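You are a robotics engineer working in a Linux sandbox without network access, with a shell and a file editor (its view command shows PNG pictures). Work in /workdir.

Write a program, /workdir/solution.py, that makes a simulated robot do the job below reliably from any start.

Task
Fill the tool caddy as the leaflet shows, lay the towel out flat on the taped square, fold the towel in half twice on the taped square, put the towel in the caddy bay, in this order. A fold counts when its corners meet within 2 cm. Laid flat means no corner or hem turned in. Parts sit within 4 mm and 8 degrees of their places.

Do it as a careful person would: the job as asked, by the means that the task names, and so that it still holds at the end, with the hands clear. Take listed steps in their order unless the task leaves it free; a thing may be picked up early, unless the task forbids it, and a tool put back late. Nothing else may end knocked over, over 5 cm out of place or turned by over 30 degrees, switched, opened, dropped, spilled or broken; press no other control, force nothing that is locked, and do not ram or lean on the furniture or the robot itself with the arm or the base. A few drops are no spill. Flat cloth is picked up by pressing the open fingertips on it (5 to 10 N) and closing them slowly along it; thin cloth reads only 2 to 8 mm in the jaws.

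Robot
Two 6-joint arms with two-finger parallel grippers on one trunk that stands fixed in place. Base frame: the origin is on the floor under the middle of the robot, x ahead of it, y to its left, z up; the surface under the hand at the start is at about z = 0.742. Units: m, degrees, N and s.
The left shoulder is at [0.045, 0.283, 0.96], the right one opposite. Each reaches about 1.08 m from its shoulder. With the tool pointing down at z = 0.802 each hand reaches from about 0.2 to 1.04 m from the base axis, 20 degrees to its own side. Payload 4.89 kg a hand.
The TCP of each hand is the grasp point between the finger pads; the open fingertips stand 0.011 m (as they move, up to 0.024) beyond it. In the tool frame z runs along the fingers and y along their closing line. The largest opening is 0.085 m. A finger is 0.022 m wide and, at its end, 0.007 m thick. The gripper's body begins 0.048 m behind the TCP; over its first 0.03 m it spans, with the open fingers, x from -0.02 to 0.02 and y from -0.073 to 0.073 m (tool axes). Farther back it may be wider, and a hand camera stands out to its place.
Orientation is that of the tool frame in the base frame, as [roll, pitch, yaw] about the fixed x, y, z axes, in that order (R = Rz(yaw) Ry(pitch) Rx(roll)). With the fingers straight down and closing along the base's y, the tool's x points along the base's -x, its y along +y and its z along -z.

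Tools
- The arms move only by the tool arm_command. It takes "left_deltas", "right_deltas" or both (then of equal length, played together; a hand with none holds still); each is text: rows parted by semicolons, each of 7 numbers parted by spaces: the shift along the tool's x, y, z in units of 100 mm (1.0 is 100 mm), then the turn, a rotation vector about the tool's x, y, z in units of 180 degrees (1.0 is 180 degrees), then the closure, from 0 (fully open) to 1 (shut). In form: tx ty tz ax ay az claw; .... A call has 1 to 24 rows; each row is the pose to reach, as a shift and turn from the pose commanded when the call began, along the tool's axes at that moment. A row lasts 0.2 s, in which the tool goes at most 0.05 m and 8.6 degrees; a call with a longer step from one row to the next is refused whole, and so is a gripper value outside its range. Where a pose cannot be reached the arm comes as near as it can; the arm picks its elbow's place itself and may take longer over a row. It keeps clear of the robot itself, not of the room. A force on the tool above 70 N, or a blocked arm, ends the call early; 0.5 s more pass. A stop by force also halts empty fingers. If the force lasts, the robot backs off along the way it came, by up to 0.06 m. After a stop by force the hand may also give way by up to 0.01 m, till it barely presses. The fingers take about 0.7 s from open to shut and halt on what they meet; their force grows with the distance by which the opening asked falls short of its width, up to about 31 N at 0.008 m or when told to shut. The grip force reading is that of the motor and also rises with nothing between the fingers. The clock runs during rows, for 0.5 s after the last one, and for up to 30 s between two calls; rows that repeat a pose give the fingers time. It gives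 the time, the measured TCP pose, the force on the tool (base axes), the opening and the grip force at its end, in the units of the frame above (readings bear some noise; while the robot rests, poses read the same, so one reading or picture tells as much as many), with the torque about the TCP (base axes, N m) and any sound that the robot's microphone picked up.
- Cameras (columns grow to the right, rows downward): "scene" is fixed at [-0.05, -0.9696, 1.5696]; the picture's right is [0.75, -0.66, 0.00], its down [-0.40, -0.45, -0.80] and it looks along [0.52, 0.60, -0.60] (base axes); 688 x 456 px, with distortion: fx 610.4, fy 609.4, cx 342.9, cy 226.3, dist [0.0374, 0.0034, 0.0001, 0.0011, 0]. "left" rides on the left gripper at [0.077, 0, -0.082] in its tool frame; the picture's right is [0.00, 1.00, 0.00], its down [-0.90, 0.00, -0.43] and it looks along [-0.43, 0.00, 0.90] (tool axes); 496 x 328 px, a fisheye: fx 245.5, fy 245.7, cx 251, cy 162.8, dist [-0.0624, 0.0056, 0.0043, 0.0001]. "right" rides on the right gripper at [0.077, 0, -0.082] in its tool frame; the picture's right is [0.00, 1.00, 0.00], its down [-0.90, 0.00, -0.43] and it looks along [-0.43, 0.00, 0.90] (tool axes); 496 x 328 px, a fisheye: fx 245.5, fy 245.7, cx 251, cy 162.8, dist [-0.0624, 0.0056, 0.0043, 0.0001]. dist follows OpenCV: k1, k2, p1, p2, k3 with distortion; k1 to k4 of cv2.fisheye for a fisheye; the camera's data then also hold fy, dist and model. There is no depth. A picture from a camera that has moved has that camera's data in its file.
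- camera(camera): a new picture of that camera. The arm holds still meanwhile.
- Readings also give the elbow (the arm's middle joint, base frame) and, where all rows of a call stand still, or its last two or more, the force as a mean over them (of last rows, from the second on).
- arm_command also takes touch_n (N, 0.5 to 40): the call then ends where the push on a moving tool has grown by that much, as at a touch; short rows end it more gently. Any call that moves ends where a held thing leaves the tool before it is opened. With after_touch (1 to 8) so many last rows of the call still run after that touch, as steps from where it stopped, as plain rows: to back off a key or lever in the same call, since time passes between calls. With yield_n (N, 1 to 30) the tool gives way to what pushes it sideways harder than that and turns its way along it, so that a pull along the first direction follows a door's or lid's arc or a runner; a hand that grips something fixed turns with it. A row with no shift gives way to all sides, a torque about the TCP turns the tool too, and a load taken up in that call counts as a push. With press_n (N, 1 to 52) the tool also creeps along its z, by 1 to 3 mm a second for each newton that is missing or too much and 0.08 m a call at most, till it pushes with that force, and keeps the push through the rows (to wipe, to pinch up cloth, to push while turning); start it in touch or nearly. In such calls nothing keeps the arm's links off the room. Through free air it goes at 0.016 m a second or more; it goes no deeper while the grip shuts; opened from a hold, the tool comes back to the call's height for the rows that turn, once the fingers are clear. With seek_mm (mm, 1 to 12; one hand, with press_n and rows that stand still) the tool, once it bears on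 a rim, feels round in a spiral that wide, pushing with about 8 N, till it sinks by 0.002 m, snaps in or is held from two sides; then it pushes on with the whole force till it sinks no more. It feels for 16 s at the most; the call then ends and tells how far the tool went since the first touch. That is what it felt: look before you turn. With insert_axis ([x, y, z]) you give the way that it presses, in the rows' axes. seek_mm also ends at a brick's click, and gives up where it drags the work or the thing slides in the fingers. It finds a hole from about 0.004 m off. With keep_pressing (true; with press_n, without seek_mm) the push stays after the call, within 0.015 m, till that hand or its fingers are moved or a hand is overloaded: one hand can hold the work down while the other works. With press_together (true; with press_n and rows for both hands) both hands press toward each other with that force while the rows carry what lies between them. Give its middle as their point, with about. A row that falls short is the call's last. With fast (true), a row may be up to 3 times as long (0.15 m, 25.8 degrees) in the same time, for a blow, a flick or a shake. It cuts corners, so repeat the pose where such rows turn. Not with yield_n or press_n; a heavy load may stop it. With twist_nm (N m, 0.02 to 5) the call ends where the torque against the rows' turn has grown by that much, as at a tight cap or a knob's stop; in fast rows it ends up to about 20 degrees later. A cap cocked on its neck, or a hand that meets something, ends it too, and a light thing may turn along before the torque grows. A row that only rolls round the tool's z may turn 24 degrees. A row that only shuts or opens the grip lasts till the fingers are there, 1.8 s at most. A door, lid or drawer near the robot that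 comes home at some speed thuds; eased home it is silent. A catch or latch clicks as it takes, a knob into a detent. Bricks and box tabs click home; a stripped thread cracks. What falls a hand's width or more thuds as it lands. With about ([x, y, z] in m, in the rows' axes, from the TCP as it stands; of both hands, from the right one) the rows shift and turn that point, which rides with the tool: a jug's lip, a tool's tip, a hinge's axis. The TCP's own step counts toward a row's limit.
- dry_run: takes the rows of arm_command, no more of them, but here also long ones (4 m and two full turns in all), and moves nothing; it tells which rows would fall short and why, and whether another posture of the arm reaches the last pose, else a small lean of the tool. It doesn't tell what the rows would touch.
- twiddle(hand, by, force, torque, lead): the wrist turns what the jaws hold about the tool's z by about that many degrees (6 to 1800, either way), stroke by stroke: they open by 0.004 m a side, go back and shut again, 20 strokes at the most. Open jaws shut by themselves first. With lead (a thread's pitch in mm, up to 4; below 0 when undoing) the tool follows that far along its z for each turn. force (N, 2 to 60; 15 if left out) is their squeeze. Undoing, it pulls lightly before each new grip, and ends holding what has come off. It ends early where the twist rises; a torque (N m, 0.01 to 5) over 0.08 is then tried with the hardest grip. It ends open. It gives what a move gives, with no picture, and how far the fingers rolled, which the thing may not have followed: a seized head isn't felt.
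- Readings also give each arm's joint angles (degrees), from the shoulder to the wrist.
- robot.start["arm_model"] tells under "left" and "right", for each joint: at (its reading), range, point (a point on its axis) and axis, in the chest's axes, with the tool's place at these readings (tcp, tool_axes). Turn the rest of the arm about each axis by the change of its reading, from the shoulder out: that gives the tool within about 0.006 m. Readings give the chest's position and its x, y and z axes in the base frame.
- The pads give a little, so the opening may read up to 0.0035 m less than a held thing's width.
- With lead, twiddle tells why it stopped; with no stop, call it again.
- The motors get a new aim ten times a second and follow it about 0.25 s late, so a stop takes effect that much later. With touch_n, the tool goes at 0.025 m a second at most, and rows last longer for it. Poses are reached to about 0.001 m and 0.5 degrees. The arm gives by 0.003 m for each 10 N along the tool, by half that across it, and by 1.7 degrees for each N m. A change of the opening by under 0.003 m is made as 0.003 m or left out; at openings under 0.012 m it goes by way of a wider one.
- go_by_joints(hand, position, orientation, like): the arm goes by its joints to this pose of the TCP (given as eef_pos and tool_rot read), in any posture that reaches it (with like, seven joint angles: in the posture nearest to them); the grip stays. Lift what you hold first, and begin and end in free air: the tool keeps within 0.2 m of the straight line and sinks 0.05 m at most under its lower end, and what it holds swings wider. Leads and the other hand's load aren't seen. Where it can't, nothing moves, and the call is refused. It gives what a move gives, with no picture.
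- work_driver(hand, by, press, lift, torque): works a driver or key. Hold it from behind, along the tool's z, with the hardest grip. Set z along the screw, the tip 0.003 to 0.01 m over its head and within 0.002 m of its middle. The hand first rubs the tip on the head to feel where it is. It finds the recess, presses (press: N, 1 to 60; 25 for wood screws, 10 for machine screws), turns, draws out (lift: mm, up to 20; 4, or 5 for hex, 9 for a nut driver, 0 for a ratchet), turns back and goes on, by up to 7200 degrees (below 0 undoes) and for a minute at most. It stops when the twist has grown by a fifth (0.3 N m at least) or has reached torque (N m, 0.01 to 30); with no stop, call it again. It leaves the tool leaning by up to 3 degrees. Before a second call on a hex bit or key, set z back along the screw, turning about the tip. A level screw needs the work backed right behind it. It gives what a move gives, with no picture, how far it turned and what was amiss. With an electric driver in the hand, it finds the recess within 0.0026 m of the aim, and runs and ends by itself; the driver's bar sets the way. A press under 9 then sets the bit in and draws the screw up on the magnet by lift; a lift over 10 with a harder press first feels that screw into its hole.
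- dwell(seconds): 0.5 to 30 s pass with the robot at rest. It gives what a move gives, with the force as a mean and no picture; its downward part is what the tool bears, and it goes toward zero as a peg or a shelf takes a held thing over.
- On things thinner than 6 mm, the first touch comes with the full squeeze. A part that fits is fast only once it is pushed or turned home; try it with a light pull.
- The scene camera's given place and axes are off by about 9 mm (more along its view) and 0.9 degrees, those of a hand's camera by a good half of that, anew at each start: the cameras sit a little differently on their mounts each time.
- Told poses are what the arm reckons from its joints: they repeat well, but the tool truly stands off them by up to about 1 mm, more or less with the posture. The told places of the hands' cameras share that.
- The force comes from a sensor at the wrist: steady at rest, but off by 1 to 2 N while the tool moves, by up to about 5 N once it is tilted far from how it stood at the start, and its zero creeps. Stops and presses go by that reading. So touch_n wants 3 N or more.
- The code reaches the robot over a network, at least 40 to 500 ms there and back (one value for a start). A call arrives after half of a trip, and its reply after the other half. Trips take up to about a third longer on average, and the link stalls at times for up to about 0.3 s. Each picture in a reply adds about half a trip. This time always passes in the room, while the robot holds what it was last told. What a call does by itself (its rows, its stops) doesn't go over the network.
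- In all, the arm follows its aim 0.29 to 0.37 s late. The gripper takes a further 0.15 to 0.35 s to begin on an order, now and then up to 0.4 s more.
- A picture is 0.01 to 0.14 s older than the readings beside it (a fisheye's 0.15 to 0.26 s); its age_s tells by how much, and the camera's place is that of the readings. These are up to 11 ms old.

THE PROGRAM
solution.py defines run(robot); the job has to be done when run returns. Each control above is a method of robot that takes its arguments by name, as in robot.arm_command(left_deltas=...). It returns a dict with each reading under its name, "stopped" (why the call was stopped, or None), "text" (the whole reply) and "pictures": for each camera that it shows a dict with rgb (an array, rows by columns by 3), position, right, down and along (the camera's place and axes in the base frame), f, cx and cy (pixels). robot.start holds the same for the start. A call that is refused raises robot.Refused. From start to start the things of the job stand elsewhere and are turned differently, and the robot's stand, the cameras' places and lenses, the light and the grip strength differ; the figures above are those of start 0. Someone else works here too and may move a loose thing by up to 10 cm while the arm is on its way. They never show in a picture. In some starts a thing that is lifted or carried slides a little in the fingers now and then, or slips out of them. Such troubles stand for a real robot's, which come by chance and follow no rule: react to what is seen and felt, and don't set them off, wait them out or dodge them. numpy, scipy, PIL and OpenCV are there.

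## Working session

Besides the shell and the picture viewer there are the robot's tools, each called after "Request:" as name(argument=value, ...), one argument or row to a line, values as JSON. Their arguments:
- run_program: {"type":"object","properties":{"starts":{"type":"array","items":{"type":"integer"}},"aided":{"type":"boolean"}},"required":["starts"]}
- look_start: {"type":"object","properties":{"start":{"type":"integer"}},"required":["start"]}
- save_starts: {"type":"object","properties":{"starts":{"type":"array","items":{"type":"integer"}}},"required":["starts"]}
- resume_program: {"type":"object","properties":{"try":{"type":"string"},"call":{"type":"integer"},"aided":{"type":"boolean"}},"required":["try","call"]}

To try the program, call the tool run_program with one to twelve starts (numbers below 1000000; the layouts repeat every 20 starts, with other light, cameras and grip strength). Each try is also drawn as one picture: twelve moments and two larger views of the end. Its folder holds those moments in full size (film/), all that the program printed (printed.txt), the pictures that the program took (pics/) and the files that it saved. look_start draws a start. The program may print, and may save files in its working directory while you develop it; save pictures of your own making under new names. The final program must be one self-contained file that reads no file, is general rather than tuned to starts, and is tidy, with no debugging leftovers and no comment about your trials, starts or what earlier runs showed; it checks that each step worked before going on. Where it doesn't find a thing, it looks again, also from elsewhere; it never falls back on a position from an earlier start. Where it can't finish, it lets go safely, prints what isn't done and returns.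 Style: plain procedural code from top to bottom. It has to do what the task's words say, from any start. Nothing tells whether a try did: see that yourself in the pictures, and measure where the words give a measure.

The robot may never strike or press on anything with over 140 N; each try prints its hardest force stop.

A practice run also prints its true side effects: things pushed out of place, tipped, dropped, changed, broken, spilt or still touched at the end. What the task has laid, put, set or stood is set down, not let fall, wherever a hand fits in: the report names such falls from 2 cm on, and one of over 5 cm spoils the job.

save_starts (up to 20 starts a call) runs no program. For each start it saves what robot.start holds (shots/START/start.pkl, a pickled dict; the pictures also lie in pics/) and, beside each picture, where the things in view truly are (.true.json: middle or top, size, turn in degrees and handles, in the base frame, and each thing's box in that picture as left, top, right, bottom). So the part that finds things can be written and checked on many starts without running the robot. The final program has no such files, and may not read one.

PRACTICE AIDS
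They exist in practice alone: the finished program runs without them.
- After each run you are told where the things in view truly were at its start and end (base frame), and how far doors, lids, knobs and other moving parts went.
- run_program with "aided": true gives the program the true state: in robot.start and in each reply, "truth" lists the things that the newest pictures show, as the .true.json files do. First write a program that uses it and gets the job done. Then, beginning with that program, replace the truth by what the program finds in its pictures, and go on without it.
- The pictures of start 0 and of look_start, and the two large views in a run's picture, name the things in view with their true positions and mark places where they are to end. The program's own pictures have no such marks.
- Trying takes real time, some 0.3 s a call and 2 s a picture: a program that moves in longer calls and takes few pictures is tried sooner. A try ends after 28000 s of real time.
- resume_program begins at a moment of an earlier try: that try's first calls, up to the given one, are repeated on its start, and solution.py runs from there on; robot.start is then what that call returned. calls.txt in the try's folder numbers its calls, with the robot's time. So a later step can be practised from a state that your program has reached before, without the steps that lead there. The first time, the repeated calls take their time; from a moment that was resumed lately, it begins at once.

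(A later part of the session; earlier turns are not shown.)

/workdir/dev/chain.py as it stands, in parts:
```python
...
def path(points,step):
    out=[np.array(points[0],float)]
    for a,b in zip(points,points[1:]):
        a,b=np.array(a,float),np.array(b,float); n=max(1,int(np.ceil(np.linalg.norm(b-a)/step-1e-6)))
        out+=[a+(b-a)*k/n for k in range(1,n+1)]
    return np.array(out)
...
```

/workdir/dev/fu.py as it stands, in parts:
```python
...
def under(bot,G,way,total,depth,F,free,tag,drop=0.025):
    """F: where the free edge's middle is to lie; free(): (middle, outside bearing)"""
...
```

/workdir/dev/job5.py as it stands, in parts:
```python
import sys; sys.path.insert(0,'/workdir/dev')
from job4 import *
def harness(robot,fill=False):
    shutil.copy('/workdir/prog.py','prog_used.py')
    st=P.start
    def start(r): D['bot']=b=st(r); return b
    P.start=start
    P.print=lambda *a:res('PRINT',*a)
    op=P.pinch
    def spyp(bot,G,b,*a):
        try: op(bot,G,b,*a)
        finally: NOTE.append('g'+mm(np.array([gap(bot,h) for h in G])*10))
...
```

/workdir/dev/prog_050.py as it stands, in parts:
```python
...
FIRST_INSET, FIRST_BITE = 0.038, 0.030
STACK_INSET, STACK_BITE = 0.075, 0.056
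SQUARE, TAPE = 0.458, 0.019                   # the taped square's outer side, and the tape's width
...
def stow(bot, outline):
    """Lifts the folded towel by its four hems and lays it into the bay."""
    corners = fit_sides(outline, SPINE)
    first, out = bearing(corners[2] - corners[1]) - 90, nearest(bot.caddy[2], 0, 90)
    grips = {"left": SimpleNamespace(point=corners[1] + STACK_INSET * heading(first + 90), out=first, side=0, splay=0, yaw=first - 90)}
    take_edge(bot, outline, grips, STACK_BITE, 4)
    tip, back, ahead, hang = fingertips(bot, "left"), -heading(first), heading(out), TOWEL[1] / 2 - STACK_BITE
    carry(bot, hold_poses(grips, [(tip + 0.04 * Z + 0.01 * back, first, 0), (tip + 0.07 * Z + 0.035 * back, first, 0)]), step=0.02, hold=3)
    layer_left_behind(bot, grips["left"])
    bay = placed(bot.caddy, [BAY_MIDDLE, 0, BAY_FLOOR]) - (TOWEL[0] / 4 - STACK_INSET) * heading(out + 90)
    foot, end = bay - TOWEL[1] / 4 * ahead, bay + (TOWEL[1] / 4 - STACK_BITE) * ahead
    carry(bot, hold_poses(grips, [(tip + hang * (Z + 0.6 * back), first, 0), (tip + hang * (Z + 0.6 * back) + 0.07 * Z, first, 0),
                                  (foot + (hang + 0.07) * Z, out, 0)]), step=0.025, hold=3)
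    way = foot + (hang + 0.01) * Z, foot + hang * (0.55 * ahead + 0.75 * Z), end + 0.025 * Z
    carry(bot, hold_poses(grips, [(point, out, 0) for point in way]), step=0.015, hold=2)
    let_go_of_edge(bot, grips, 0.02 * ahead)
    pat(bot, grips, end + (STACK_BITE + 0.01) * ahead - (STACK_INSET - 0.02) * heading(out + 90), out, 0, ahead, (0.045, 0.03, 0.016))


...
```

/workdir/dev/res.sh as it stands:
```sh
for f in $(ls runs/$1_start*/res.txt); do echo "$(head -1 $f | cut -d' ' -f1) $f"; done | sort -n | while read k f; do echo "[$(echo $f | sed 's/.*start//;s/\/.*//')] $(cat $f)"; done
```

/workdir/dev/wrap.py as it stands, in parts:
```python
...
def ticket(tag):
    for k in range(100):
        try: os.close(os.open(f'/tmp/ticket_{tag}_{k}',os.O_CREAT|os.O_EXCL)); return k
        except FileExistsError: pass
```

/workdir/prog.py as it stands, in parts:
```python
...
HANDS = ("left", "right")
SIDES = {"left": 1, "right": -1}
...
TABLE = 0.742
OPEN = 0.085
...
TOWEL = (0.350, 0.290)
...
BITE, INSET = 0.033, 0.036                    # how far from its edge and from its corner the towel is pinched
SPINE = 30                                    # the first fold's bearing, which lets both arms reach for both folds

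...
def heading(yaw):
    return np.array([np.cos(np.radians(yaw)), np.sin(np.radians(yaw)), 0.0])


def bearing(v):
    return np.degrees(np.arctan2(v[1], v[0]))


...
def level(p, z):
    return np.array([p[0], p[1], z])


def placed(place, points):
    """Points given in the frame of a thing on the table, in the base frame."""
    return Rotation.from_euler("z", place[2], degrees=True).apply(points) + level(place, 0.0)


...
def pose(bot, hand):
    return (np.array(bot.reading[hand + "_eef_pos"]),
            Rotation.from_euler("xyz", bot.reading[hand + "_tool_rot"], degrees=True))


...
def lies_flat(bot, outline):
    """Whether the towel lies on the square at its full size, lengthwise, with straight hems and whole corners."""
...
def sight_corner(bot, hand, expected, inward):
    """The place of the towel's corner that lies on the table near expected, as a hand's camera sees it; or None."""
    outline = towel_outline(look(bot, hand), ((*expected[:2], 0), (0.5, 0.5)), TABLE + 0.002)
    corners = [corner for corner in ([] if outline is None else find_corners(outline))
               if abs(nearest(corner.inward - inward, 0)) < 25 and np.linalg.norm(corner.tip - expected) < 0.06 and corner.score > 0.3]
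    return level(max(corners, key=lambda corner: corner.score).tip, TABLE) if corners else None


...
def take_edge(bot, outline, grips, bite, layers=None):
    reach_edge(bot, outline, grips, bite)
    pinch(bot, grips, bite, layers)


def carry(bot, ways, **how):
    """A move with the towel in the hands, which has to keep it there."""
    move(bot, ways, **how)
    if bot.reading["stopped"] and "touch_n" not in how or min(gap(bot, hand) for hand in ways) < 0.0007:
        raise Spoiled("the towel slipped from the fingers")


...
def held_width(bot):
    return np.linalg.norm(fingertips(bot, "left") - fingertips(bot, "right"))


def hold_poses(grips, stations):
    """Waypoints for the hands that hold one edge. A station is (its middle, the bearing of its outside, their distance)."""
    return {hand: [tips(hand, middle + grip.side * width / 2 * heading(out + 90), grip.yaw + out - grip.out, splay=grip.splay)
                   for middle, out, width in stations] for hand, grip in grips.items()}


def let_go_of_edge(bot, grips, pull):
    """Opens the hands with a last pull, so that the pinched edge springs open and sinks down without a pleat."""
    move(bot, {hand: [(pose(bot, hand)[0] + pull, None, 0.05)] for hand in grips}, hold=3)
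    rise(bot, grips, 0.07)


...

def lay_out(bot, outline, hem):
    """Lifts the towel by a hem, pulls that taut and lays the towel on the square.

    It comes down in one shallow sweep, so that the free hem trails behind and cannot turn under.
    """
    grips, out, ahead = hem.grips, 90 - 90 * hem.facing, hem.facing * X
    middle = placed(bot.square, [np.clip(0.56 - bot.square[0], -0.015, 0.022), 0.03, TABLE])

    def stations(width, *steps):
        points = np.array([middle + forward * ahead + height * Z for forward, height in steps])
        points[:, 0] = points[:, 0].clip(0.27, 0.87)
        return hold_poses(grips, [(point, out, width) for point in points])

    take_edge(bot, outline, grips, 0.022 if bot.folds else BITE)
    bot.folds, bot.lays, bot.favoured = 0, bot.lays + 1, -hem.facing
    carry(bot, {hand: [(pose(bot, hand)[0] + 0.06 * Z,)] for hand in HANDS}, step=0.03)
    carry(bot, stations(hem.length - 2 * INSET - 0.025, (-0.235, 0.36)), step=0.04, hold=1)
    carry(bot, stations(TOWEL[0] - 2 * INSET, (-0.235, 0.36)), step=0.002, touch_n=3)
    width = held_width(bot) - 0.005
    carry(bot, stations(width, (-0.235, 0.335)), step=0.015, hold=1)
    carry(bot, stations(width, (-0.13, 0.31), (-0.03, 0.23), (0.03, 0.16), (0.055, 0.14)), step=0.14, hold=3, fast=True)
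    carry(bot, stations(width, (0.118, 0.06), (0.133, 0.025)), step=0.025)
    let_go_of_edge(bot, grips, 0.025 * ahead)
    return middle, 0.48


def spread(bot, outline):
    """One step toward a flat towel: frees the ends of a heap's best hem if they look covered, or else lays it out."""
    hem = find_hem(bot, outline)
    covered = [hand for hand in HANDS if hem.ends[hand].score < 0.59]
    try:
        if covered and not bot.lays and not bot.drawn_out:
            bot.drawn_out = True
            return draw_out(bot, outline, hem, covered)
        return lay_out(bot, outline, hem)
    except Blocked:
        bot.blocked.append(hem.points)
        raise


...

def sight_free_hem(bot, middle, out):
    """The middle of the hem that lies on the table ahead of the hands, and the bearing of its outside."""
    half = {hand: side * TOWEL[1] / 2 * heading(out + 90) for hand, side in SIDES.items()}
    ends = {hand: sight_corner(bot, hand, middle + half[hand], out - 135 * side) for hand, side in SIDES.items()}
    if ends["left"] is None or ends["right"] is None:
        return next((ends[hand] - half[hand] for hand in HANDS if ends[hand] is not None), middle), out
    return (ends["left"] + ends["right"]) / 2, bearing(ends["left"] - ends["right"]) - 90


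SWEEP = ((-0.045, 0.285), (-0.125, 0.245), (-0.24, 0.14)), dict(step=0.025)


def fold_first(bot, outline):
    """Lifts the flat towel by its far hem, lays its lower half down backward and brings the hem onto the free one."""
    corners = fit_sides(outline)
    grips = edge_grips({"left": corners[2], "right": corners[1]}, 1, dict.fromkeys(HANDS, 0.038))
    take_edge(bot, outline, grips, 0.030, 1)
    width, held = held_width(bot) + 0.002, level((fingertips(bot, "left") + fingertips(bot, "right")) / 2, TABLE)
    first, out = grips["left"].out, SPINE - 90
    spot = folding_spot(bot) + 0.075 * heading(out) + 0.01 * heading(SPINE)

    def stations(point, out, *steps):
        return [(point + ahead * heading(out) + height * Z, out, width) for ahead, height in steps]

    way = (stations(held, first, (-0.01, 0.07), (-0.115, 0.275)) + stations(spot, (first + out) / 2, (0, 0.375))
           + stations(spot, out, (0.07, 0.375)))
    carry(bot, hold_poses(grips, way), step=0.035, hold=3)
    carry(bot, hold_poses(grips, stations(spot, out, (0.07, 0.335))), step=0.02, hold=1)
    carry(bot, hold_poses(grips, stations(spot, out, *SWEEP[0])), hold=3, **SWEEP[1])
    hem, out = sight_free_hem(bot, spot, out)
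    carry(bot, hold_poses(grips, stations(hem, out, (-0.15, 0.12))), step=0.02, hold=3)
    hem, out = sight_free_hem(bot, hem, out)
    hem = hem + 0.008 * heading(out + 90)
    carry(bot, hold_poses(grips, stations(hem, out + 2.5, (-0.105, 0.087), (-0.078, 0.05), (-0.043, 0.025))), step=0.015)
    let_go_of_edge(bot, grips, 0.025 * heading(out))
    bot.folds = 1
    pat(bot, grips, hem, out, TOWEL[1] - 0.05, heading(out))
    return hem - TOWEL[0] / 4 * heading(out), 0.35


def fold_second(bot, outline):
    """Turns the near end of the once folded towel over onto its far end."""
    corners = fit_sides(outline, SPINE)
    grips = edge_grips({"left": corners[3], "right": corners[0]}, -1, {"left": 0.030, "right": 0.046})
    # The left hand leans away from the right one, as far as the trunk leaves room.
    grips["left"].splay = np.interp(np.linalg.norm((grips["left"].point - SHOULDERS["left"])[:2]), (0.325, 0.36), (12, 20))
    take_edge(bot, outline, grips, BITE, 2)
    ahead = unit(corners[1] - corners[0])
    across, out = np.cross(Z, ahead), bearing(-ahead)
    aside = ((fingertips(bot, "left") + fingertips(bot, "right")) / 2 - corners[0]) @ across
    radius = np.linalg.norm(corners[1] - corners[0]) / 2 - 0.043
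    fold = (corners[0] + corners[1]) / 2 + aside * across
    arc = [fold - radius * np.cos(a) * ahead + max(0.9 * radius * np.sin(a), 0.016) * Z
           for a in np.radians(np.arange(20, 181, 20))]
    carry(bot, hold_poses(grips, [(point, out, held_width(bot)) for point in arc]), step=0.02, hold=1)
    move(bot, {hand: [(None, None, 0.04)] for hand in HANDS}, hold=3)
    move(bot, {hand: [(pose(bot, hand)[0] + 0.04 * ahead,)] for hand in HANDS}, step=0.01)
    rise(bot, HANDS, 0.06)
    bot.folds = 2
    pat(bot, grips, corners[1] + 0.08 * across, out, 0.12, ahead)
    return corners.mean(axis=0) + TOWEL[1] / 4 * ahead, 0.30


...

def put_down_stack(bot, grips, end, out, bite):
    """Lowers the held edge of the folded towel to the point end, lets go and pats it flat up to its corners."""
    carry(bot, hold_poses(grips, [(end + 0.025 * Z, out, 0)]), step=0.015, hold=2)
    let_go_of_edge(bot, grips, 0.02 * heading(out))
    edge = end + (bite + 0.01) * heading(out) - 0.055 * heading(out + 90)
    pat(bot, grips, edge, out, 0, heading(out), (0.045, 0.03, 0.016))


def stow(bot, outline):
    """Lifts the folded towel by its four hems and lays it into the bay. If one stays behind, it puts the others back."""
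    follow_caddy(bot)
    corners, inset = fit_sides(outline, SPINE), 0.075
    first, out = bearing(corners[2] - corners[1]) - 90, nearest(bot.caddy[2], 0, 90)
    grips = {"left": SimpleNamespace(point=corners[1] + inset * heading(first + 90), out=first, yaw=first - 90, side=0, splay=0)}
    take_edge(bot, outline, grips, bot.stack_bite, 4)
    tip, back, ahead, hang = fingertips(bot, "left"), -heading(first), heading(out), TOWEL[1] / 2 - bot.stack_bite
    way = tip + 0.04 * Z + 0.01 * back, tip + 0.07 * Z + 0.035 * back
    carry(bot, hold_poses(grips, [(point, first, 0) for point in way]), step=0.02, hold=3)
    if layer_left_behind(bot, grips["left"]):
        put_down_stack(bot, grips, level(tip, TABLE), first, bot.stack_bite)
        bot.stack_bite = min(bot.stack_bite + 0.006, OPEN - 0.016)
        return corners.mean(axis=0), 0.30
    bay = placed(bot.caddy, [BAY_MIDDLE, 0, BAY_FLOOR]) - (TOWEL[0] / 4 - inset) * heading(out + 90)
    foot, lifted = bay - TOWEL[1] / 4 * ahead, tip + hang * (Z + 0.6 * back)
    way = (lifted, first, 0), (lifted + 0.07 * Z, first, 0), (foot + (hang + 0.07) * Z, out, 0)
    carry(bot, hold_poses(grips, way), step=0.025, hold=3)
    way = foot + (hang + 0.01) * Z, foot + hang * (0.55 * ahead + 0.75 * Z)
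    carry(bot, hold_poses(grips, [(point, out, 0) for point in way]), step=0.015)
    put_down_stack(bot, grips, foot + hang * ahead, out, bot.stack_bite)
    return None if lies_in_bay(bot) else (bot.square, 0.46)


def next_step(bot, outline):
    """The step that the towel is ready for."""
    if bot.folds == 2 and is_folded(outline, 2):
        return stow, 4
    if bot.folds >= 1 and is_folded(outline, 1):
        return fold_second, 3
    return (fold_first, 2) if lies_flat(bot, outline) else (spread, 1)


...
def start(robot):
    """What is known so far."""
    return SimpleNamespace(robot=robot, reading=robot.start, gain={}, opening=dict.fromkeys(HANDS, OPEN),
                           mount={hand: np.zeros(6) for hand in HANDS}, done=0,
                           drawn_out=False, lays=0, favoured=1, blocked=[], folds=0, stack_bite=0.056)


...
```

```bash
cd /workdir; cat dev/ed.py; cat > /tmp/e1.py <<'E'
import sys; sys.path.insert(0,'/workdir/dev')
s=open('/workdir/prog.py').read()
def rep(a,b):
    global s
    assert s.count(a)==1,(s.count(a),a); s=s.replace(a,b)
def between(a,b,new):
    global s
    i=s.index(a); j=s.index(b,i); s=s[:i]+new+s[j:]
between('def lay_out(bot','def spread(bot','''def lay_down(bot, grips, facing, width):
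    """Hangs the towel from the hem that both hands hold, pulls that taut and lays the towel on the square.

    It comes down in one shallow sweep, so that the free hem trails behind and cannot turn under.
    """
    middle, ahead = placed(bot.square, [np.clip(0.56 - bot.square[0], -0.015, 0.022), 0.03, TABLE]), facing * X

    def stations(width, *steps):
        points = np.array([middle + forward * ahead + height * Z for forward, height in steps])
        points[:, 0] = points[:, 0].clip(0.27, 0.87)
        return hold_poses(grips, [(point, 90 - 90 * facing, width) for point in points])

    bot.folds, bot.lays, bot.favoured = 0, bot.lays + 1, -facing
    carry(bot, stations(width - 0.025, (-0.235, 0.36)), step=0.04, hold=1)
    carry(bot, stations(TOWEL[0] - 2 * INSET, (-0.235, 0.36)), step=0.002, touch_n=3)
    width = held_width(bot) - 0.005
    carry(bot, stations(width, (-0.235, 0.335)), step=0.015, hold=1)
    carry(bot, stations(width, (-0.13, 0.31), (-0.03, 0.23), (0.03, 0.16), (0.055, 0.14)), step=0.14, hold=3, fast=True)
    carry(bot, stations(width, (0.118, 0.06), (0.133, 0.025)), step=0.025)
    let_go_of_edge(bot, grips, 0.025 * ahead)
    return middle, 0.48


def lay_out(bot, outline, hem):
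    """Takes the towel by a hem and lays it out. A small bite takes only the top layer of a towel that is folded."""
    take_edge(bot, outline, hem.grips, 0.022 if bot.folds else BITE)
    carry(bot, {hand: [(pose(bot, hand)[0] + 0.06 * Z,)] for hand in HANDS}, step=0.03)
    return lay_down(bot, hem.grips, hem.facing, hem.length - 2 * INSET)


''')
between('def sight_free_hem(','def fold_first(','''def sight_free_hem(bot, middle, out):
    """The middle of the hem that lies on the table ahead of the hands, its outside's bearing, and whether it is whole."""
    half = {hand: side * TOWEL[1] / 2 * heading(out + 90) for hand, side in SIDES.items()}
    ends = {hand: sight_corner(bot, hand, middle + half[hand], out - 135 * side) for hand, side in SIDES.items()}
    if ends["left"] is None or ends["right"] is None:
        return next((ends[hand] - half[hand] for hand in HANDS if ends[hand] is not None), middle), out, False
    return (ends["left"] + ends["right"]) / 2, bearing(ends["left"] - ends["right"]) - 90, True


''')
rep('''stations(spot, out, *SWEEP[0])), hold=3, **SWEEP[1])
    hem, out = sight_free_hem(bot, spot, out)
''','''stations(spot, out, (-0.045, 0.285), (-0.125, 0.245), (-0.24, 0.14))), step=0.025, hold=3)
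    hem, out, whole = sight_free_hem(bot, spot, out)
''')
rep('''    hem, out = sight_free_hem(bot, hem, out)
''','''    hem, out, whole_now = sight_free_hem(bot, hem, out)
    if not whole and not whole_now and bot.lays < 5:
        # A free corner has turned under. Laying the towel out again, and then once more by that hem, takes its curl out.
        way = stations(hem, out, (-0.07, 0.375)) + stations(spot, out / 2, (-0.1, 0.375))
        carry(bot, hold_poses(grips, way), step=0.035)
        bot.least_lays = bot.lays + 2
        return lay_down(bot, grips, 1, width)
''')
rep("return (fold_first, 2) if lies_flat(bot, outline) else (spread, 1)","return (fold_first, 2) if bot.lays >= bot.least_lays and lies_flat(bot, outline) else (spread, 1)")
rep("lays=0, favoured=1, blocked=[], folds=0, stack_bite=0.056)","lays=0, least_lays=0, favoured=1, blocked=[], folds=0)")
rep("bot.stack_bite = min(bot.stack_bite + 0.006, OPEN - 0.016)\n        ","")
s=s.replace("bot.stack_bite","STACK_BITE")
rep("def put_down_stack(bot, grips, end, out, bite):","def put_down_stack(bot, grips, end, out):")
rep("end + (bite + 0.01)","end + (STACK_BITE + 0.01)")
rep("level(tip, TABLE), first, STACK_BITE)","level(tip, TABLE), first)")
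rep("foot + hang * ahead, out, STACK_BITE)","foot + hang * ahead, out)")
rep("SPINE = 30 ","STACK_BITE = 0.066                            # deep enough for the lowest of four layers, which the others overhang\nSHORT = 0.043\nSPINE = 30 ")
rep("/ 2 - 0.043\n","/ 2 - SHORT\n")
open('/workdir/prog.py','w').write(s)
E
python /tmp/e1.py && python -c "import prog" && grep -n "SWEEP" prog.py; cat > solution.py <<'E'
import sys; sys.path.insert(0,'/workdir/dev')
from job5 import *
def run(robot):
    k=ticket('ad')
    if k%2: P.SHORT=0.051
    res('short',P.SHORT)
    harness(robot,fill=False)
E
```

```text
"""tiny editing helpers: from ed import *; rep(a,b); between(a,b,new); save()"""
S={'s':open('/workdir/prog.py').read()}
def rep(a,b):
    assert a in S['s'],a
    S['s']=S['s'].replace(a,b)
def between(a,b,new):
    s=S['s']; i=s.index(a); j=s.index(b,i+1) if b else len(s); S['s']=s[:i]+new+s[j:]
def save():
    compile(S['s'],'prog.py','exec'); open('/workdir/prog.py','w').write(S['s'])
```

Request:
run_program(
  starts=[422,423,482,483,401,404,408,410,412,415,417,413],
  aided=true,
)

```text
start 422: the program ran to its end; ended at 353 s after 191 calls; force stops 0; side effects: none; picture: runs/059_start422/film.png
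truly, at the start (base frame, m): tool caddy middle [0.447, -0.068, 0.756], turned -161.0 degrees; agate mortar middle [0.327, -0.325, 0.761], turned -90.0 degrees; brass sieve middle [0.4, -0.325, 0.76], turned -90.0 degrees; agate pestle middle [0.458, -0.325, 0.783], turned -90.0 degrees; powder brush middle [0.509, -0.325, 0.797], turned -90.0 degrees; micro spatula middle [0.56, -0.325, 0.802], turned -90.0 degrees; towel middle [0.4, 0.183, 0.759], its own corners [[0.331, 0.112, 0.743], [0.33, 0.197, 0.762], [0.423, 0.341, 0.743], [0.489, 0.111, 0.764]], 33% lying open; taped square top [0.5, 0.26, 0.742], turned -90.0 degrees; caddy bay top [0.435, -0.034, 0.746], turned -161.0 degrees; grinding kit leaflet middle [0.755, -0.2, 0.875], turned -98.0 degrees; white drying tray middle [0.44, -0.325, 0.754], turned -90.0 degrees
truly, at the end (base frame, m): tool caddy middle [0.447, -0.068, 0.756], turned -161.0 degrees; agate mortar middle [0.327, -0.325, 0.761], turned -90.0 degrees; brass sieve middle [0.4, -0.325, 0.76], turned -90.0 degrees; agate pestle middle [0.458, -0.325, 0.783], turned -90.0 degrees; powder brush middle [0.509, -0.325, 0.797], turned -90.0 degrees; micro spatula middle [0.56, -0.325, 0.802], turned -90.0 degrees; towel middle [0.435, -0.028, 0.753], its own corners [[0.516, -0.092, 0.761], [0.538, -0.053, 0.747], [0.542, -0.056, 0.747], [0.519, -0.091, 0.757]], 26% lying open; taped square top [0.5, 0.26, 0.742], turned -90.0 degrees; caddy bay top [0.435, -0.034, 0.746], turned -161.0 degrees; white drying tray middle [0.44, -0.325, 0.754], turned -90.0 degrees; grinding kit leaflet middle [0.755, -0.2, 0.875], turned -98.0 degrees
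truly, parts that move: door lever turns from 0 (shut) to 40 (open) degrees: -0 at the start, -0 to -0 on the way, -0 at the end

start 423: the program ran to its end; ended at 258 s after 136 calls; force stops 0; side effects: none; picture: runs/059_start423/film.png
truly, at the start (base frame, m): tool caddy middle [0.522, -0.098, 0.756], turned 178.0 degrees; agate mortar middle [0.377, -0.325, 0.761], turned -90.0 degrees; brass sieve middle [0.45, -0.325, 0.76], turned -90.0 degrees; agate pestle middle [0.508, -0.325, 0.783], turned -90.0 degrees; powder brush middle [0.559, -0.325, 0.797], turned -90.0 degrees; micro spatula middle [0.61, -0.325, 0.802], turned -90.0 degrees; towel middle [0.438, 0.155, 0.758], its own corners [[0.396, 0.101, 0.743], [0.373, 0.196, 0.757], [0.438, 0.306, 0.743], [0.537, 0.076, 0.743]], 32% lying open; taped square top [0.55, 0.26, 0.742], turned -90.0 degrees; caddy bay top [0.524, -0.061, 0.746], turned 178.0 degrees; grinding kit leaflet middle [0.825, -0.132, 0.875], turned -96.0 degrees; white drying tray middle [0.49, -0.325, 0.754], turned -90.0 degrees
truly, at the end (base frame, m): tool caddy middle [0.522, -0.098, 0.756], turned 178.0 degrees; agate mortar middle [0.377, -0.325, 0.761], turned -90.0 degrees; brass sieve middle [0.45, -0.325, 0.76], turned -90.0 degrees; agate pestle middle [0.508, -0.325, 0.783], turned -90.0 degrees; powder brush middle [0.559, -0.325, 0.797], turned -90.0 degrees; micro spatula middle [0.61, -0.325, 0.802], turned -90.0 degrees; towel middle [0.518, -0.057, 0.754], its own corners [[0.587, -0.143, 0.757], [0.597, -0.129, 0.747], [0.601, -0.129, 0.748], [0.592, -0.138, 0.753]], 25% lying open; taped square top [0.55, 0.26, 0.742], turned -90.0 degrees; caddy bay top [0.524, -0.061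, 0.746], turned 178.0 degrees; grinding kit leaflet middle [0.825, -0.132, 0.875], turned -96.0 degrees; white drying tray middle [0.49, -0.325, 0.754], turned -90.0 degrees

start 482: the program ran to its end; ended at 528 s after 294 calls; force stops 0; side effects: none; picture: runs/059_start482/film.png
truly, at the start (base frame, m): tool caddy middle [0.447, -0.068, 0.756], turned -161.0 degrees; agate mortar middle [0.327, -0.325, 0.761], turned -90.0 degrees; brass sieve middle [0.4, -0.325, 0.76], turned -90.0 degrees; agate pestle middle [0.458, -0.325, 0.783], turned -90.0 degrees; powder brush middle [0.509, -0.325, 0.797], turned -90.0 degrees; micro spatula middle [0.56, -0.325, 0.802], turned -90.0 degrees; towel middle [0.4, 0.183, 0.759], its own corners [[0.331, 0.112, 0.743], [0.33, 0.197, 0.762], [0.423, 0.341, 0.743], [0.489, 0.111, 0.764]], 33% lying open; taped square top [0.5, 0.26, 0.742], turned -90.0 degrees; caddy bay top [0.435, -0.034, 0.746], turned -161.0 degrees; grinding kit leaflet middle [0.755, -0.2, 0.875], turned -98.0 degrees; white drying tray middle [0.44, -0.325, 0.754], turned -90.0 degrees
truly, at the end (base frame, m): tool caddy middle [0.447, -0.068, 0.756], turned -161.0 degrees; agate mortar middle [0.327, -0.325, 0.761], turned -90.0 degrees; brass sieve middle [0.4, -0.325, 0.76], turned -90.0 degrees; agate pestle middle [0.458, -0.325, 0.783], turned -90.0 degrees; towel middle [0.535, 0.176, 0.762], its own corners [[0.595, 0.194, 0.743], [0.48, 0.162, 0.774], [0.523, 0.181, 0.764], [0.576, 0.166, 0.743]], 21% lying open; taped square top [0.5, 0.26, 0.742], turned -90.0 degrees; caddy bay top [0.435, -0.034, 0.746], turned -161.0 degrees; grinding kit leaflet middle [0.755, -0.2, 0.875], turned -98.0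 degrees

start 483: the program ran to its end; ended at 300 s after 142 calls; force stops 0; side effects: none; picture: runs/059_start483/film.png
truly, at the start (base frame, m): tool caddy middle [0.522, -0.098, 0.756], turned 178.0 degrees; agate mortar middle [0.377, -0.325, 0.761], turned -90.0 degrees; brass sieve middle [0.45, -0.325, 0.76], turned -90.0 degrees; agate pestle middle [0.508, -0.325, 0.783], turned -90.0 degrees; powder brush middle [0.559, -0.325, 0.797], turned -90.0 degrees; micro spatula middle [0.61, -0.325, 0.802], turned -90.0 degrees; towel middle [0.438, 0.155, 0.758], its own corners [[0.396, 0.101, 0.743], [0.373, 0.196, 0.757], [0.438, 0.306, 0.743], [0.537, 0.076, 0.743]], 32% lying open; taped square top [0.55, 0.26, 0.742], turned -90.0 degrees; caddy bay top [0.524, -0.062, 0.746], turned 178.0 degrees; white drying tray middle [0.49, -0.325, 0.754], turned -90.0 degrees; grinding kit leaflet middle [0.825, -0.132, 0.875], turned -96.0 degrees
truly, at the end (base frame, m): tool caddy middle [0.522, -0.098, 0.756], turned 178.0 degrees; agate mortar middle [0.377, -0.325, 0.761], turned -90.0 degrees; brass sieve middle [0.45, -0.325, 0.76], turned -90.0 degrees; agate pestle middle [0.508, -0.325, 0.783], turned -90.0 degrees; powder brush middle [0.559, -0.325, 0.797], turned -90.0 degrees; micro spatula middle [0.61, -0.325, 0.802], turned -90.0 degrees; towel middle [0.529, -0.064, 0.753], its own corners [[0.598, -0.148, 0.755], [0.594, -0.147, 0.747], [0.604, -0.144, 0.748], [0.601, -0.145, 0.752]], 25% lying open; taped square top [0.55, 0.26, 0.742], turned -90.0 degrees; caddy bay top [0.524, -0.062, 0.746], turned 178.0 degrees; grinding kit leaflet middle [0.825, -0.132, 0.875], turned -96.0 degrees; white drying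 tray middle [0.49, -0.325, 0.754], turned -90.0 degrees

start 401: the program ran to its end; ended at 245 s after 134 calls; force stops 0; side effects: none; picture: runs/059_start401/film.png
truly, at the start (base frame, m): tool caddy middle [0.624, -0.077, 0.756], turned -93.0 degrees; agate mortar middle [0.478, -0.285, 0.761], turned -90.0 degrees; brass sieve middle [0.551, -0.286, 0.76], turned -90.0 degrees; agate pestle middle [0.609, -0.286, 0.783], turned -90.0 degrees; powder brush middle [0.66, -0.286, 0.797], turned -90.0 degrees; micro spatula middle [0.711, -0.286, 0.802], turned -90.0 degrees; towel middle [0.535, 0.241, 0.759], its own corners [[0.491, 0.153, 0.743], [0.51, 0.292, 0.751], [0.501, 0.405, 0.743], [0.678, 0.206, 0.743]], 36% lying open; taped square top [0.65, 0.31, 0.742], turned -90.0 degrees; caddy bay top [0.588, -0.075, 0.746], turned -93.0 degrees; white drying tray middle [0.591, -0.286, 0.754], turned -90.0 degrees; grinding kit leaflet middle [0.919, -0.189, 0.875], turned -88.0 degrees
truly, at the end (base frame, m): tool caddy middle [0.624, -0.077, 0.756], turned -93.0 degrees; agate mortar middle [0.478, -0.285, 0.761], turned -90.0 degrees; brass sieve middle [0.551, -0.286, 0.76], turned -90.0 degrees; agate pestle middle [0.609, -0.286, 0.783], turned -90.0 degrees; powder brush middle [0.66, -0.286, 0.797], turned -90.0 degrees; micro spatula middle [0.711, -0.286, 0.802], turned -90.0 degrees; towel middle [0.588, -0.08, 0.755], its own corners [[0.67, -0.154, 0.752], [0.659, -0.147, 0.747], [0.674, -0.141, 0.747], [0.67, -0.156, 0.749]], 24% lying open; taped square top [0.65, 0.31, 0.742], turned -90.0 degrees; caddy bay top [0.588, -0.075, 0.746], turned -93.0 degrees; white drying tray middle [0.591, -0.286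, 0.754], turned -90.0 degrees; grinding kit leaflet middle [0.919, -0.189, 0.875], turned -88.0 degrees

start 404: the program ran to its end; ended at 262 s after 139 calls; force stops 0; side effects: none; picture: runs/059_start404/film.png
truly, at the start (base frame, m): tool caddy middle [0.491, -0.206, 0.756], turned -103.0 degrees; agate mortar middle [0.377, -0.425, 0.761], turned -90.0 degrees; brass sieve middle [0.45, -0.425, 0.76], turned -90.0 degrees; agate pestle middle [0.508, -0.425, 0.783], turned -90.0 degrees; powder brush middle [0.559, -0.425, 0.797], turned -90.0 degrees; micro spatula middle [0.61, -0.425, 0.802], turned -90.0 degrees; towel middle [0.442, 0.036, 0.759], its own corners [[0.397, -0.03, 0.743], [0.421, 0.099, 0.753], [0.436, 0.19, 0.743], [0.553, -0.022, 0.743]], 32% lying open; taped square top [0.55, 0.16, 0.742], turned -90.0 degrees; caddy bay top [0.455, -0.198, 0.746], turned -103.0 degrees; white drying tray middle [0.49, -0.425, 0.754], turned -90.0 degrees; grinding kit leaflet middle [0.807, -0.232, 0.875], turned -91.0 degrees
truly, at the end (base frame, m): tool caddy middle [0.491, -0.206, 0.756], turned -103.0 degrees; agate mortar middle [0.377, -0.425, 0.761], turned -90.0 degrees; brass sieve middle [0.45, -0.425, 0.76], turned -90.0 degrees; agate pestle middle [0.508, -0.425, 0.783], turned -90.0 degrees; powder brush middle [0.559, -0.425, 0.797], turned -90.0 degrees; micro spatula middle [0.61, -0.425, 0.802], turned -90.0 degrees; towel middle [0.454, -0.197, 0.754], its own corners [[0.523, -0.282, 0.754], [0.508, -0.282, 0.747], [0.524, -0.275, 0.747], [0.528, -0.279, 0.751]], 24% lying open; taped square top [0.55, 0.16, 0.742], turned -90.0 degrees; caddy bay top [0.455, -0.198, 0.746], turned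 -103.0 degrees; white drying tray middle [0.49, -0.425, 0.754], turned -90.0 degrees; grinding kit leaflet middle [0.807, -0.232, 0.875], turned -91.0 degrees

start 408: the program ran to its end; ended at 235 s after 139 calls; force stops 0; side effects: none; picture: runs/059_start408/film.png
truly, at the start (base frame, m): tool caddy middle [0.516, -0.174, 0.756], turned -87.0 degrees; agate mortar middle [0.438, -0.381, 0.761], turned -89.0 degrees; brass sieve middle [0.511, -0.379, 0.76], turned -89.0 degrees; agate pestle middle [0.569, -0.378, 0.783], turned -89.0 degrees; powder brush middle [0.62, -0.377, 0.797], turned -89.0 degrees; micro spatula middle [0.671, -0.376, 0.802], turned -89.0 degrees; towel middle [0.495, 0.176, 0.76], its own corners [[0.464, 0.114, 0.743], [0.463, 0.233, 0.757], [0.476, 0.326, 0.743], [0.606, 0.122, 0.744]], 31% lying open; taped square top [0.6, 0.21, 0.742], turned -90.0 degrees; caddy bay top [0.479, -0.176, 0.746], turned -87.0 degrees; white drying tray middle [0.551, -0.379, 0.754], turned -89.0 degrees; grinding kit leaflet middle [0.862, -0.204, 0.875], turned -97.0 degrees
truly, at the end (base frame, m): tool caddy middle [0.516, -0.174, 0.756], turned -87.0 degrees; agate mortar middle [0.438, -0.381, 0.761], turned -89.0 degrees; brass sieve middle [0.511, -0.379, 0.76], turned -89.0 degrees; agate pestle middle [0.569, -0.378, 0.783], turned -89.0 degrees; powder brush middle [0.62, -0.377, 0.797], turned -89.0 degrees; micro spatula middle [0.671, -0.376, 0.802], turned -89.0 degrees; towel middle [0.48, -0.167, 0.753], its own corners [[0.536, -0.258, 0.757], [0.549, -0.252, 0.747], [0.565, -0.237, 0.747], [0.534, -0.259, 0.753]], 26% lying open; taped square top [0.6, 0.21, 0.742], turned -90.0 degrees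; caddy bay top [0.479, -0.176, 0.746], turned -87.0 degrees; white drying tray middle [0.551, -0.379, 0.754], turned -89.0 degrees; grinding kit leaflet middle [0.862, -0.204, 0.875], turned -97.0 degrees

start 410: the program ran to its end; ended at 243 s after 136 calls; force stops 0; side effects: none; picture: runs/059_start410/film.png
truly, at the start (base frame, m): tool caddy middle [0.629, -0.278, 0.756], turned -94.0 degrees; agate mortar middle [0.527, -0.475, 0.761], turned -90.0 degrees; brass sieve middle [0.6, -0.475, 0.76], turned -90.0 degrees; agate pestle middle [0.658, -0.475, 0.783], turned -90.0 degrees; powder brush middle [0.709, -0.475, 0.797], turned -90.0 degrees; micro spatula middle [0.76, -0.475, 0.802], turned -90.0 degrees; towel middle [0.677, 0.07, 0.758], its own corners [[0.62, 0.022, 0.743], [0.6, 0.106, 0.754], [0.714, 0.229, 0.743], [0.776, -0.017, 0.743]], 36% lying open; taped square top [0.7, 0.11, 0.742], turned -90.0 degrees; caddy bay top [0.593, -0.275, 0.746], turned -94.0 degrees; white drying tray middle [0.64, -0.475, 0.754], turned -90.0 degrees; grinding kit leaflet middle [0.972, -0.339, 0.875], turned -87.0 degrees
truly, at the end (base frame, m): tool caddy middle [0.629, -0.278, 0.756], turned -94.0 degrees; agate mortar middle [0.527, -0.475, 0.761], turned -90.0 degrees; brass sieve middle [0.6, -0.475, 0.76], turned -90.0 degrees; agate pestle middle [0.658, -0.475, 0.783], turned -90.0 degrees; powder brush middle [0.709, -0.475, 0.797], turned -90.0 degrees; micro spatula middle [0.76, -0.475, 0.802], turned -90.0 degrees; towel middle [0.581, -0.273, 0.751], its own corners [[0.632, -0.361, 0.757], [0.65, -0.363, 0.747], [0.659, -0.361, 0.747], [0.638, -0.359, 0.753]], 26% lying open; taped square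 top [0.7, 0.11, 0.742], turned -90.0 degrees; caddy bay top [0.593, -0.275, 0.746], turned -94.0 degrees; white drying tray middle [0.64, -0.475, 0.754], turned -90.0 degrees; grinding kit leaflet middle [0.972, -0.339, 0.875], turned -87.0 degrees

start 412: the program ran to its end; ended at 466 s after 239 calls; force stops 0; side effects: none; picture: runs/059_start412/film.png
truly, at the start (base frame, m): tool caddy middle [0.461, -0.128, 0.756], turned -94.0 degrees; agate mortar middle [0.338, -0.327, 0.761], turned -89.0 degrees; brass sieve middle [0.411, -0.326, 0.76], turned -89.0 degrees; agate pestle middle [0.469, -0.325, 0.783], turned -89.0 degrees; powder brush middle [0.52, -0.324, 0.797], turned -89.0 degrees; micro spatula middle [0.571, -0.323, 0.802], turned -89.0 degrees; towel middle [0.404, 0.161, 0.759], its own corners [[0.346, 0.117, 0.743], [0.35, 0.208, 0.75], [0.454, 0.306, 0.744], [0.504, 0.074, 0.743]], 33% lying open; taped square top [0.5, 0.26, 0.742], turned -90.0 degrees; caddy bay top [0.424, -0.126, 0.746], turned -94.0 degrees; grinding kit leaflet middle [0.765, -0.224, 0.875], turned -93.0 degrees; white drying tray middle [0.451, -0.325, 0.754], turned -89.0 degrees
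truly, at the end (base frame, m): tool caddy middle [0.461, -0.128, 0.756], turned -94.0 degrees; agate mortar middle [0.338, -0.327, 0.761], turned -89.0 degrees; brass sieve middle [0.411, -0.326, 0.76], turned -89.0 degrees; agate pestle middle [0.469, -0.325, 0.783], turned -89.0 degrees; powder brush middle [0.52, -0.324, 0.797], turned -89.0 degrees; micro spatula middle [0.571, -0.323, 0.802], turned -89.0 degrees; towel middle [0.418, -0.13, 0.753], its own corners [[0.491, -0.211, 0.747], [0.476, -0.217, 0.747], [0.492, -0.193, 0.747], [0.49, -0.205, 0.747]], 24% lying open; taped square top [0.5, 0.26, 0.742], turned -90.0 degrees; caddy bay top [0.424, -0.126, 0.746], turned -94.0 degrees; white drying tray middle [0.451, -0.325, 0.754], turned -89.0 degrees; grinding kit leaflet middle [0.765, -0.224, 0.875], turned -93.0 degrees
truly, parts that move: door lever turns from 0 (shut) to 40 (open) degrees: -0 at the start, -0 to -0 on the way, -0 at the end

start 415: the program ran to its end; ended at 244 s after 137 calls; force stops 0; side effects: none; picture: runs/059_start415/film.png
truly, at the start (base frame, m): tool caddy middle [0.485, -0.072, 0.756], turned -90.0 degrees; agate mortar middle [0.38, -0.279, 0.761], turned -85.0 degrees; brass sieve middle [0.453, -0.273, 0.76], turned -85.0 degrees; agate pestle middle [0.51, -0.268, 0.783], turned -85.0 degrees; powder brush middle [0.561, -0.263, 0.797], turned -85.0 degrees; micro spatula middle [0.612, -0.258, 0.802], turned -85.0 degrees; towel middle [0.524, 0.289, 0.759], its own corners [[0.472, 0.219, 0.743], [0.514, 0.358, 0.744], [0.54, 0.443, 0.743], [0.606, 0.214, 0.743]], 30% lying open; taped square top [0.55, 0.31, 0.742], turned -90.0 degrees; caddy bay top [0.448, -0.072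, 0.746], turned -90.0 degrees; grinding kit leaflet middle [0.797, -0.072, 0.875], turned -83.0 degrees; white drying tray middle [0.492, -0.269, 0.754], turned -85.0 degrees
truly, at the end (base frame, m): tool caddy middle [0.485, -0.072, 0.756], turned -90.0 degrees; agate mortar middle [0.38, -0.279, 0.761], turned -85.0 degrees; brass sieve middle [0.453, -0.273, 0.76], turned -85.0 degrees; agate pestle middle [0.51, -0.268, 0.783], turned -85.0 degrees; powder brush middle [0.561, -0.263, 0.797], turned -85.0 degrees; micro spatula middle [0.612, -0.258, 0.802], turned -85.0 degrees; towel middle [0.441, -0.072, 0.754], its own corners [[0.524, -0.147, 0.753], [0.508, -0.149, 0.747], [0.518, -0.146, 0.748], [0.524, -0.144, 0.749]], 24% lying open; taped square top [0.55, 0.31, 0.742], turned -90.0 degrees; caddy bay top [0.448, -0.072, 0.746], turned -90.0 degrees; white drying tray middle [0.492, -0.269, 0.754], turned -85.0 degrees; grinding kit leaflet middle [0.808, -0.071, 0.875], turned -86.0 degrees

start 417: the program ran to its end; ended at 250 s after 135 calls; force stops 0; side effects: none; picture: runs/059_start417/film.png
truly, at the start (base frame, m): tool caddy middle [0.656, -0.13, 0.756], turned -86.0 degrees; agate mortar middle [0.527, -0.325, 0.761], turned -90.0 degrees; brass sieve middle [0.6, -0.325, 0.76], turned -90.0 degrees; agate pestle middle [0.658, -0.325, 0.783], turned -90.0 degrees; powder brush middle [0.709, -0.325, 0.797], turned -90.0 degrees; micro spatula middle [0.76, -0.325, 0.802], turned -90.0 degrees; towel middle [0.584, 0.196, 0.758], its own corners [[0.53, 0.137, 0.743], [0.538, 0.246, 0.762], [0.601, 0.358, 0.743], [0.66, 0.127, 0.743]], 32% lying open; taped square top [0.7, 0.26, 0.742], turned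 -90.0 degrees; caddy bay top [0.62, -0.132, 0.746], turned -86.0 degrees; white drying tray middle [0.64, -0.325, 0.754], turned -90.0 degrees
truly, at the end (base frame, m): tool caddy middle [0.656, -0.13, 0.756], turned -86.0 degrees; agate mortar middle [0.527, -0.325, 0.761], turned -90.0 degrees; brass sieve middle [0.6, -0.325, 0.76], turned -90.0 degrees; agate pestle middle [0.658, -0.325, 0.783], turned -90.0 degrees; powder brush middle [0.709, -0.325, 0.797], turned -90.0 degrees; micro spatula middle [0.76, -0.325, 0.802], turned -90.0 degrees; towel middle [0.61, -0.13, 0.751], its own corners [[0.688, -0.2, 0.755], [0.683, -0.209, 0.747], [0.689, -0.206, 0.748], [0.692, -0.201, 0.749]], 25% lying open; taped square top [0.7, 0.26, 0.742], turned -90.0 degrees; caddy bay top [0.62, -0.132, 0.746], turned -86.0 degrees; white drying tray middle [0.64, -0.325, 0.754], turned -90.0 degrees; grinding kit leaflet middle [0.998, -0.183, 0.875], turned -104.0 degrees

start 413: the program ran to its end; ended at 245 s after 133 calls; force stops 0; side effects: none; picture: runs/059_start413/film.png
truly, at the start (base frame, m): tool caddy middle [0.474, -0.273, 0.756], turned -83.0 degrees; agate mortar middle [0.377, -0.475, 0.761], turned -90.0 degrees; brass sieve middle [0.45, -0.475, 0.76], turned -90.0 degrees; agate pestle middle [0.508, -0.475, 0.783], turned -90.0 degrees; powder brush middle [0.559, -0.475, 0.797], turned -90.0 degrees; micro spatula middle [0.61, -0.475, 0.802], turned -90.0 degrees; towel middle [0.453, 0.022, 0.758], its own corners [[0.393, -0.031, 0.743], [0.412, 0.093, 0.767], [0.476, 0.177, 0.743], [0.557, -0.067, 0.743]], 34% lying open; taped square top [0.55, 0.11, 0.742], turned -90.0 degrees; caddy bay top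 [0.438, -0.277, 0.746], turned -83.0 degrees; grinding kit leaflet middle [0.802, -0.348, 0.875], turned -94.0 degrees; white drying tray middle [0.49, -0.475, 0.754], turned -90.0 degrees
truly, at the end (base frame, m): tool caddy middle [0.474, -0.273, 0.756], turned -83.0 degrees; agate mortar middle [0.377, -0.475, 0.761], turned -90.0 degrees; brass sieve middle [0.45, -0.475, 0.76], turned -90.0 degrees; agate pestle middle [0.508, -0.475, 0.783], turned -90.0 degrees; powder brush middle [0.559, -0.475, 0.797], turned -90.0 degrees; micro spatula middle [0.61, -0.475, 0.802], turned -90.0 degrees; towel middle [0.427, -0.279, 0.754], its own corners [[0.521, -0.345, 0.751], [0.509, -0.337, 0.747], [0.513, -0.332, 0.747], [0.521, -0.342, 0.749]], 25% lying open; taped square top [0.55, 0.11, 0.742], turned -90.0 degrees; caddy bay top [0.438, -0.277, 0.746], turned -83.0 degrees; white drying tray middle [0.49, -0.475, 0.754], turned -90.0 degrees; grinding kit leaflet middle [0.802, -0.348, 0.875], turned -94.0 degrees
```

```bash
cd /workdir; bash dev/res.sh 059 | grep -v "^PRINT The caddy" | cut -c1-200
```

```text
[401] short 0.043
lay z[2,1,2,1] open 0.98 top 11 a1.025 hem32 g[24,27] ->fold_first
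  ONCE  [1,2,1] [1,4,2] top 16 len [182,181] at [-34,-39] ->fold_second g[27,27]
  TWICE [2,0,3] [2,-5,10] [-2,-3,13] S5/12 ->stow g[51,65]
  BAY   [15,7,5] [11,-8,7] [11,-6,10] S16/16 True centre [2,-4] t245 g[84] left0 z68
[404] short 0.043
lay z[2,1,2,2] open 0.98 top 10 a1.033 hem32 g[20,28] ->fold_first
  ONCE  [-3,5,0] [-1,4,2] top 8 len [180,177] at [35,-4] ->fold_second g[25,28]
  TWICE [6,2,2] [7,0,11] [3,1,13] S7/12 ->stow g[45,56]
  BAY   [14,10,5] [19,7,9] [15,3,12] S20/20 True centre [-1,0] t261 g[109] left0 z67
[408] short 0.051
lay z[1,1,1,1] open 0.98 top 10 a1.026 hem32 g[29,29] ->fold_first
  ONCE  [-5,5,1] [-3,5,2] top 9 len [180,181] at [-18,-32] ->fold_second g[29,29]
  TWICE [5,5,1] [-10,-5,9] [-17,-7,11] S25/26 ->stow g[55,68]
  BAY   [17,14,5] [-15,-6,11] [-13,-6,15] S38/38 True centre [1,8] t235 g[64] left0 z56
[410] short 0.051
lay z[1,4,1,2] open 0.98 top 10 a1.027 hem32 g[26,36] ->fold_first
  ONCE  [2,2,1] [-5,2,2] top 14 len [181,178] at [-26,-34] ->fold_second g[36,33]
  TWICE [3,-3,2] [-8,5,10] [-15,1,11] S18/20 ->stow g[50,59]
  BAY   [9,3,5] [-12,3,11] [-18,0,15] S27/28 True centre [-12,0] t242 g[53] left0 z68
[412] short 0.043
lay z[1,5,1,2] open 0.98 top 10 a1.052 hem32 g[27,24] ->spread
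lay z[2,4,1,1] open 0.99 top 11 a1.060 hem01 g[24,24] ->spread
lay z[2,8,1,1] open 1.00 top 13 a1.049 hem01 g[32,27] ->fold_first
  ONCE  [-3,2,4] [-2,5,2] top 10 len [181,180] at [41,-31] ->fold_second g[24,27] missl
  TWICE [3,4,6] [2,-3,11] [-4,-6,14] S12/14 ->stow g[71,60]
  TWICE [11,15,1] [10,7,3] [6,-1,5] S19/19 ->stow g[71] left1 z61
  TWICE [15,24,1] [14,15,2] [14,7,4] S28/28 ->stow g[112] left1 z64
  BAY   [14,25,5] [13,13,5] [15,7,5] S28/28 True centre [-5,-4] t465 g[92] left0 z52
[413] short 0.043
lay z[1,1,1,2] open 1.00 top 11 a1.041 hem32 g[28,28] ->fold_first
  ONCE  [-4,5,0] [-6,6,2] top 12 len [181,178] at [33,-29] ->fold_second g[28,31]
  TWICE [6,4,3] [17,0,4] [16,-4,11] S17/19 ->stow g[39,36]
  BAY   [5,4,5] [11,-6,7] [11,-9,9] S15/15 True centre [-9,0] t245 g[76] left0 z76
[415] short 0.043
lay z[1,1,1,3] open 0.97 top 11 a1.028 hem32 g[24,24] ->fold_first
  ONCE  [1,4,1] [0,7,1] top 11 len [180,178] at [23,-35] ->fold_second g[24,24]
  TWICE [3,-2,3] [6,-2,9] [1,0,12] S6/11 ->stow g[43,67]
  BAY   [10,3,6] [16,5,7] [16,2,11] S16/17 True centre [-6,0] t244 g[48] left0 z75
[417] short 0.051
lay z[1,1,2,2] open 0.99 top 11 a1.031 hem32 g[39,28] ->fold_first
  ONCE  [3,1,1] [-2,1,2] top 16 len [179,177] at [-45,-34] ->fold_second g[28,25]
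  TWICE [0,-4,3] [3,3,9] [-4,7,11] S11/13 ->stow g[95,87]
  BAY   [6,3,6] [9,7,7] [6,9,13] S12/13 True centre [-8,2] t249 g[76] left0 z87
[422] short 0.051
lay z[2,12,1,8] open 0.98 top 12 a1.024 hem32 drawn hem32 g[24,27] ->fold_first
lay z[1,16,1,5] open 0.99 top 16 a1.028 g[24,24] missl missl ->spread
lay z[1,18,1,4] open 1.00 top 18 a1.050 hem01 g[27,24] ->fold_first
  ONCE  [-3,-1,7] [-1,7,2] top 13 len [178,180] at [31,28] ->fold_second g[24,27] missl
  TWICE [1,4,3] [-25,-10,14] [-30,-10,16] S34/36 ->stow g[51,60]
  BAY   [3,-4,5] [-30,-30,15] [-33,-30,19] S44/46 True centre [-5,1] t353 g[60] left0 z67
[423] short 0.051
lay z[2,1,1,2] open 0.99 top 10 a1.037 hem32 g[27,27] ->fold_first
  ONCE  [-4,6,0] [-5,5,2] top 11 len [182,180] at [33,16] ->fold_second g[27,23]
  TWICE [6,4,1] [0,2,10] [-6,0,12] S12/16 ->stow g[49,68]
  BAY   [4,0,6] [-5,-9,11] [-9,-14,15] S19/21 True centre [-4,-6] t257 g[68] left0 z63
[482] short 0.043
lay z[2,17,1,12] open 0.97 top 17 a1.055 hem32 drawn hem32 g[28,28] ->fold_first
lay z[2,15,1,3] open 0.98 top 15 a1.061 g[25,20] missl missl ->spread
lay z[11,13,1,3] open 0.99 top 16 a1.049 hem01 g[25,25] ->spread
lay z[8,13,8,9] open 0.99 top 13 a1.045 hem32 g[31,25] ->spread
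lay z[4,13,6,9] open 0.97 top 13 a1.048 hem01 g[25,28] ->spread
lay z[5,13,6,9] open 0.98 top 13 a1.049 hem01 g[28,28] ->fold_first
  ONCE  [9,26,0] [7,14,14] top 18 len [167,173] at [47,39] ->fold_second g[25,28] missl missl
  TWICE [23,-14,1] [60,12,1] [47,15,30] S61/61 ->spread g[25,31]
PRINT Looking at the towel again: the towel slipped from the fingers.
lay z[8,25,23,1] open 0.25 top 41 a0.265 hem10 g[17,31] ->spread
PRINT Looking at the towel again: the towel slipped from the fingers.
lay z[1,32,22,1] open 0.21 top 63 a0.215 hem32 g[25,36] ->spread
PRINT Looking at the towel again: the towel is not where it was seen.
lay z[1,32,22,1] open 0.21 top 63 a0.214 hem32 ->spread
PRINT Looking at the towel again: the towel is not where it was seen.
lay z[1,32,22,1] open 0.21 top 63 a0.214 hem32 ->spread
PRINT Looking at the towel again: the towel is not where it was seen.
PRINT Stopped because the towel would not come right. Not done: laying the towel flat; the first fold; the second fold; putting the towel in the bay.
[483] short 0.051
lay z[1,1,1,1] open 0.99 top 10 a1.028 hem32 g[23,29] ->fold_first
  ONCE  [-1,4,1] [-4,5,2] top 9 len [181,179] at [34,11] ->fold_second g[23,23]
  TWICE [4,1,2] [-2,5,10] [-8,1,12] S11/15 ->stow g[44,48]
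  BAY   [10,3,6] [7,2,10] [4,-1,13] S10/10 True centre [2,4] t299 g[40] left0 z66
```

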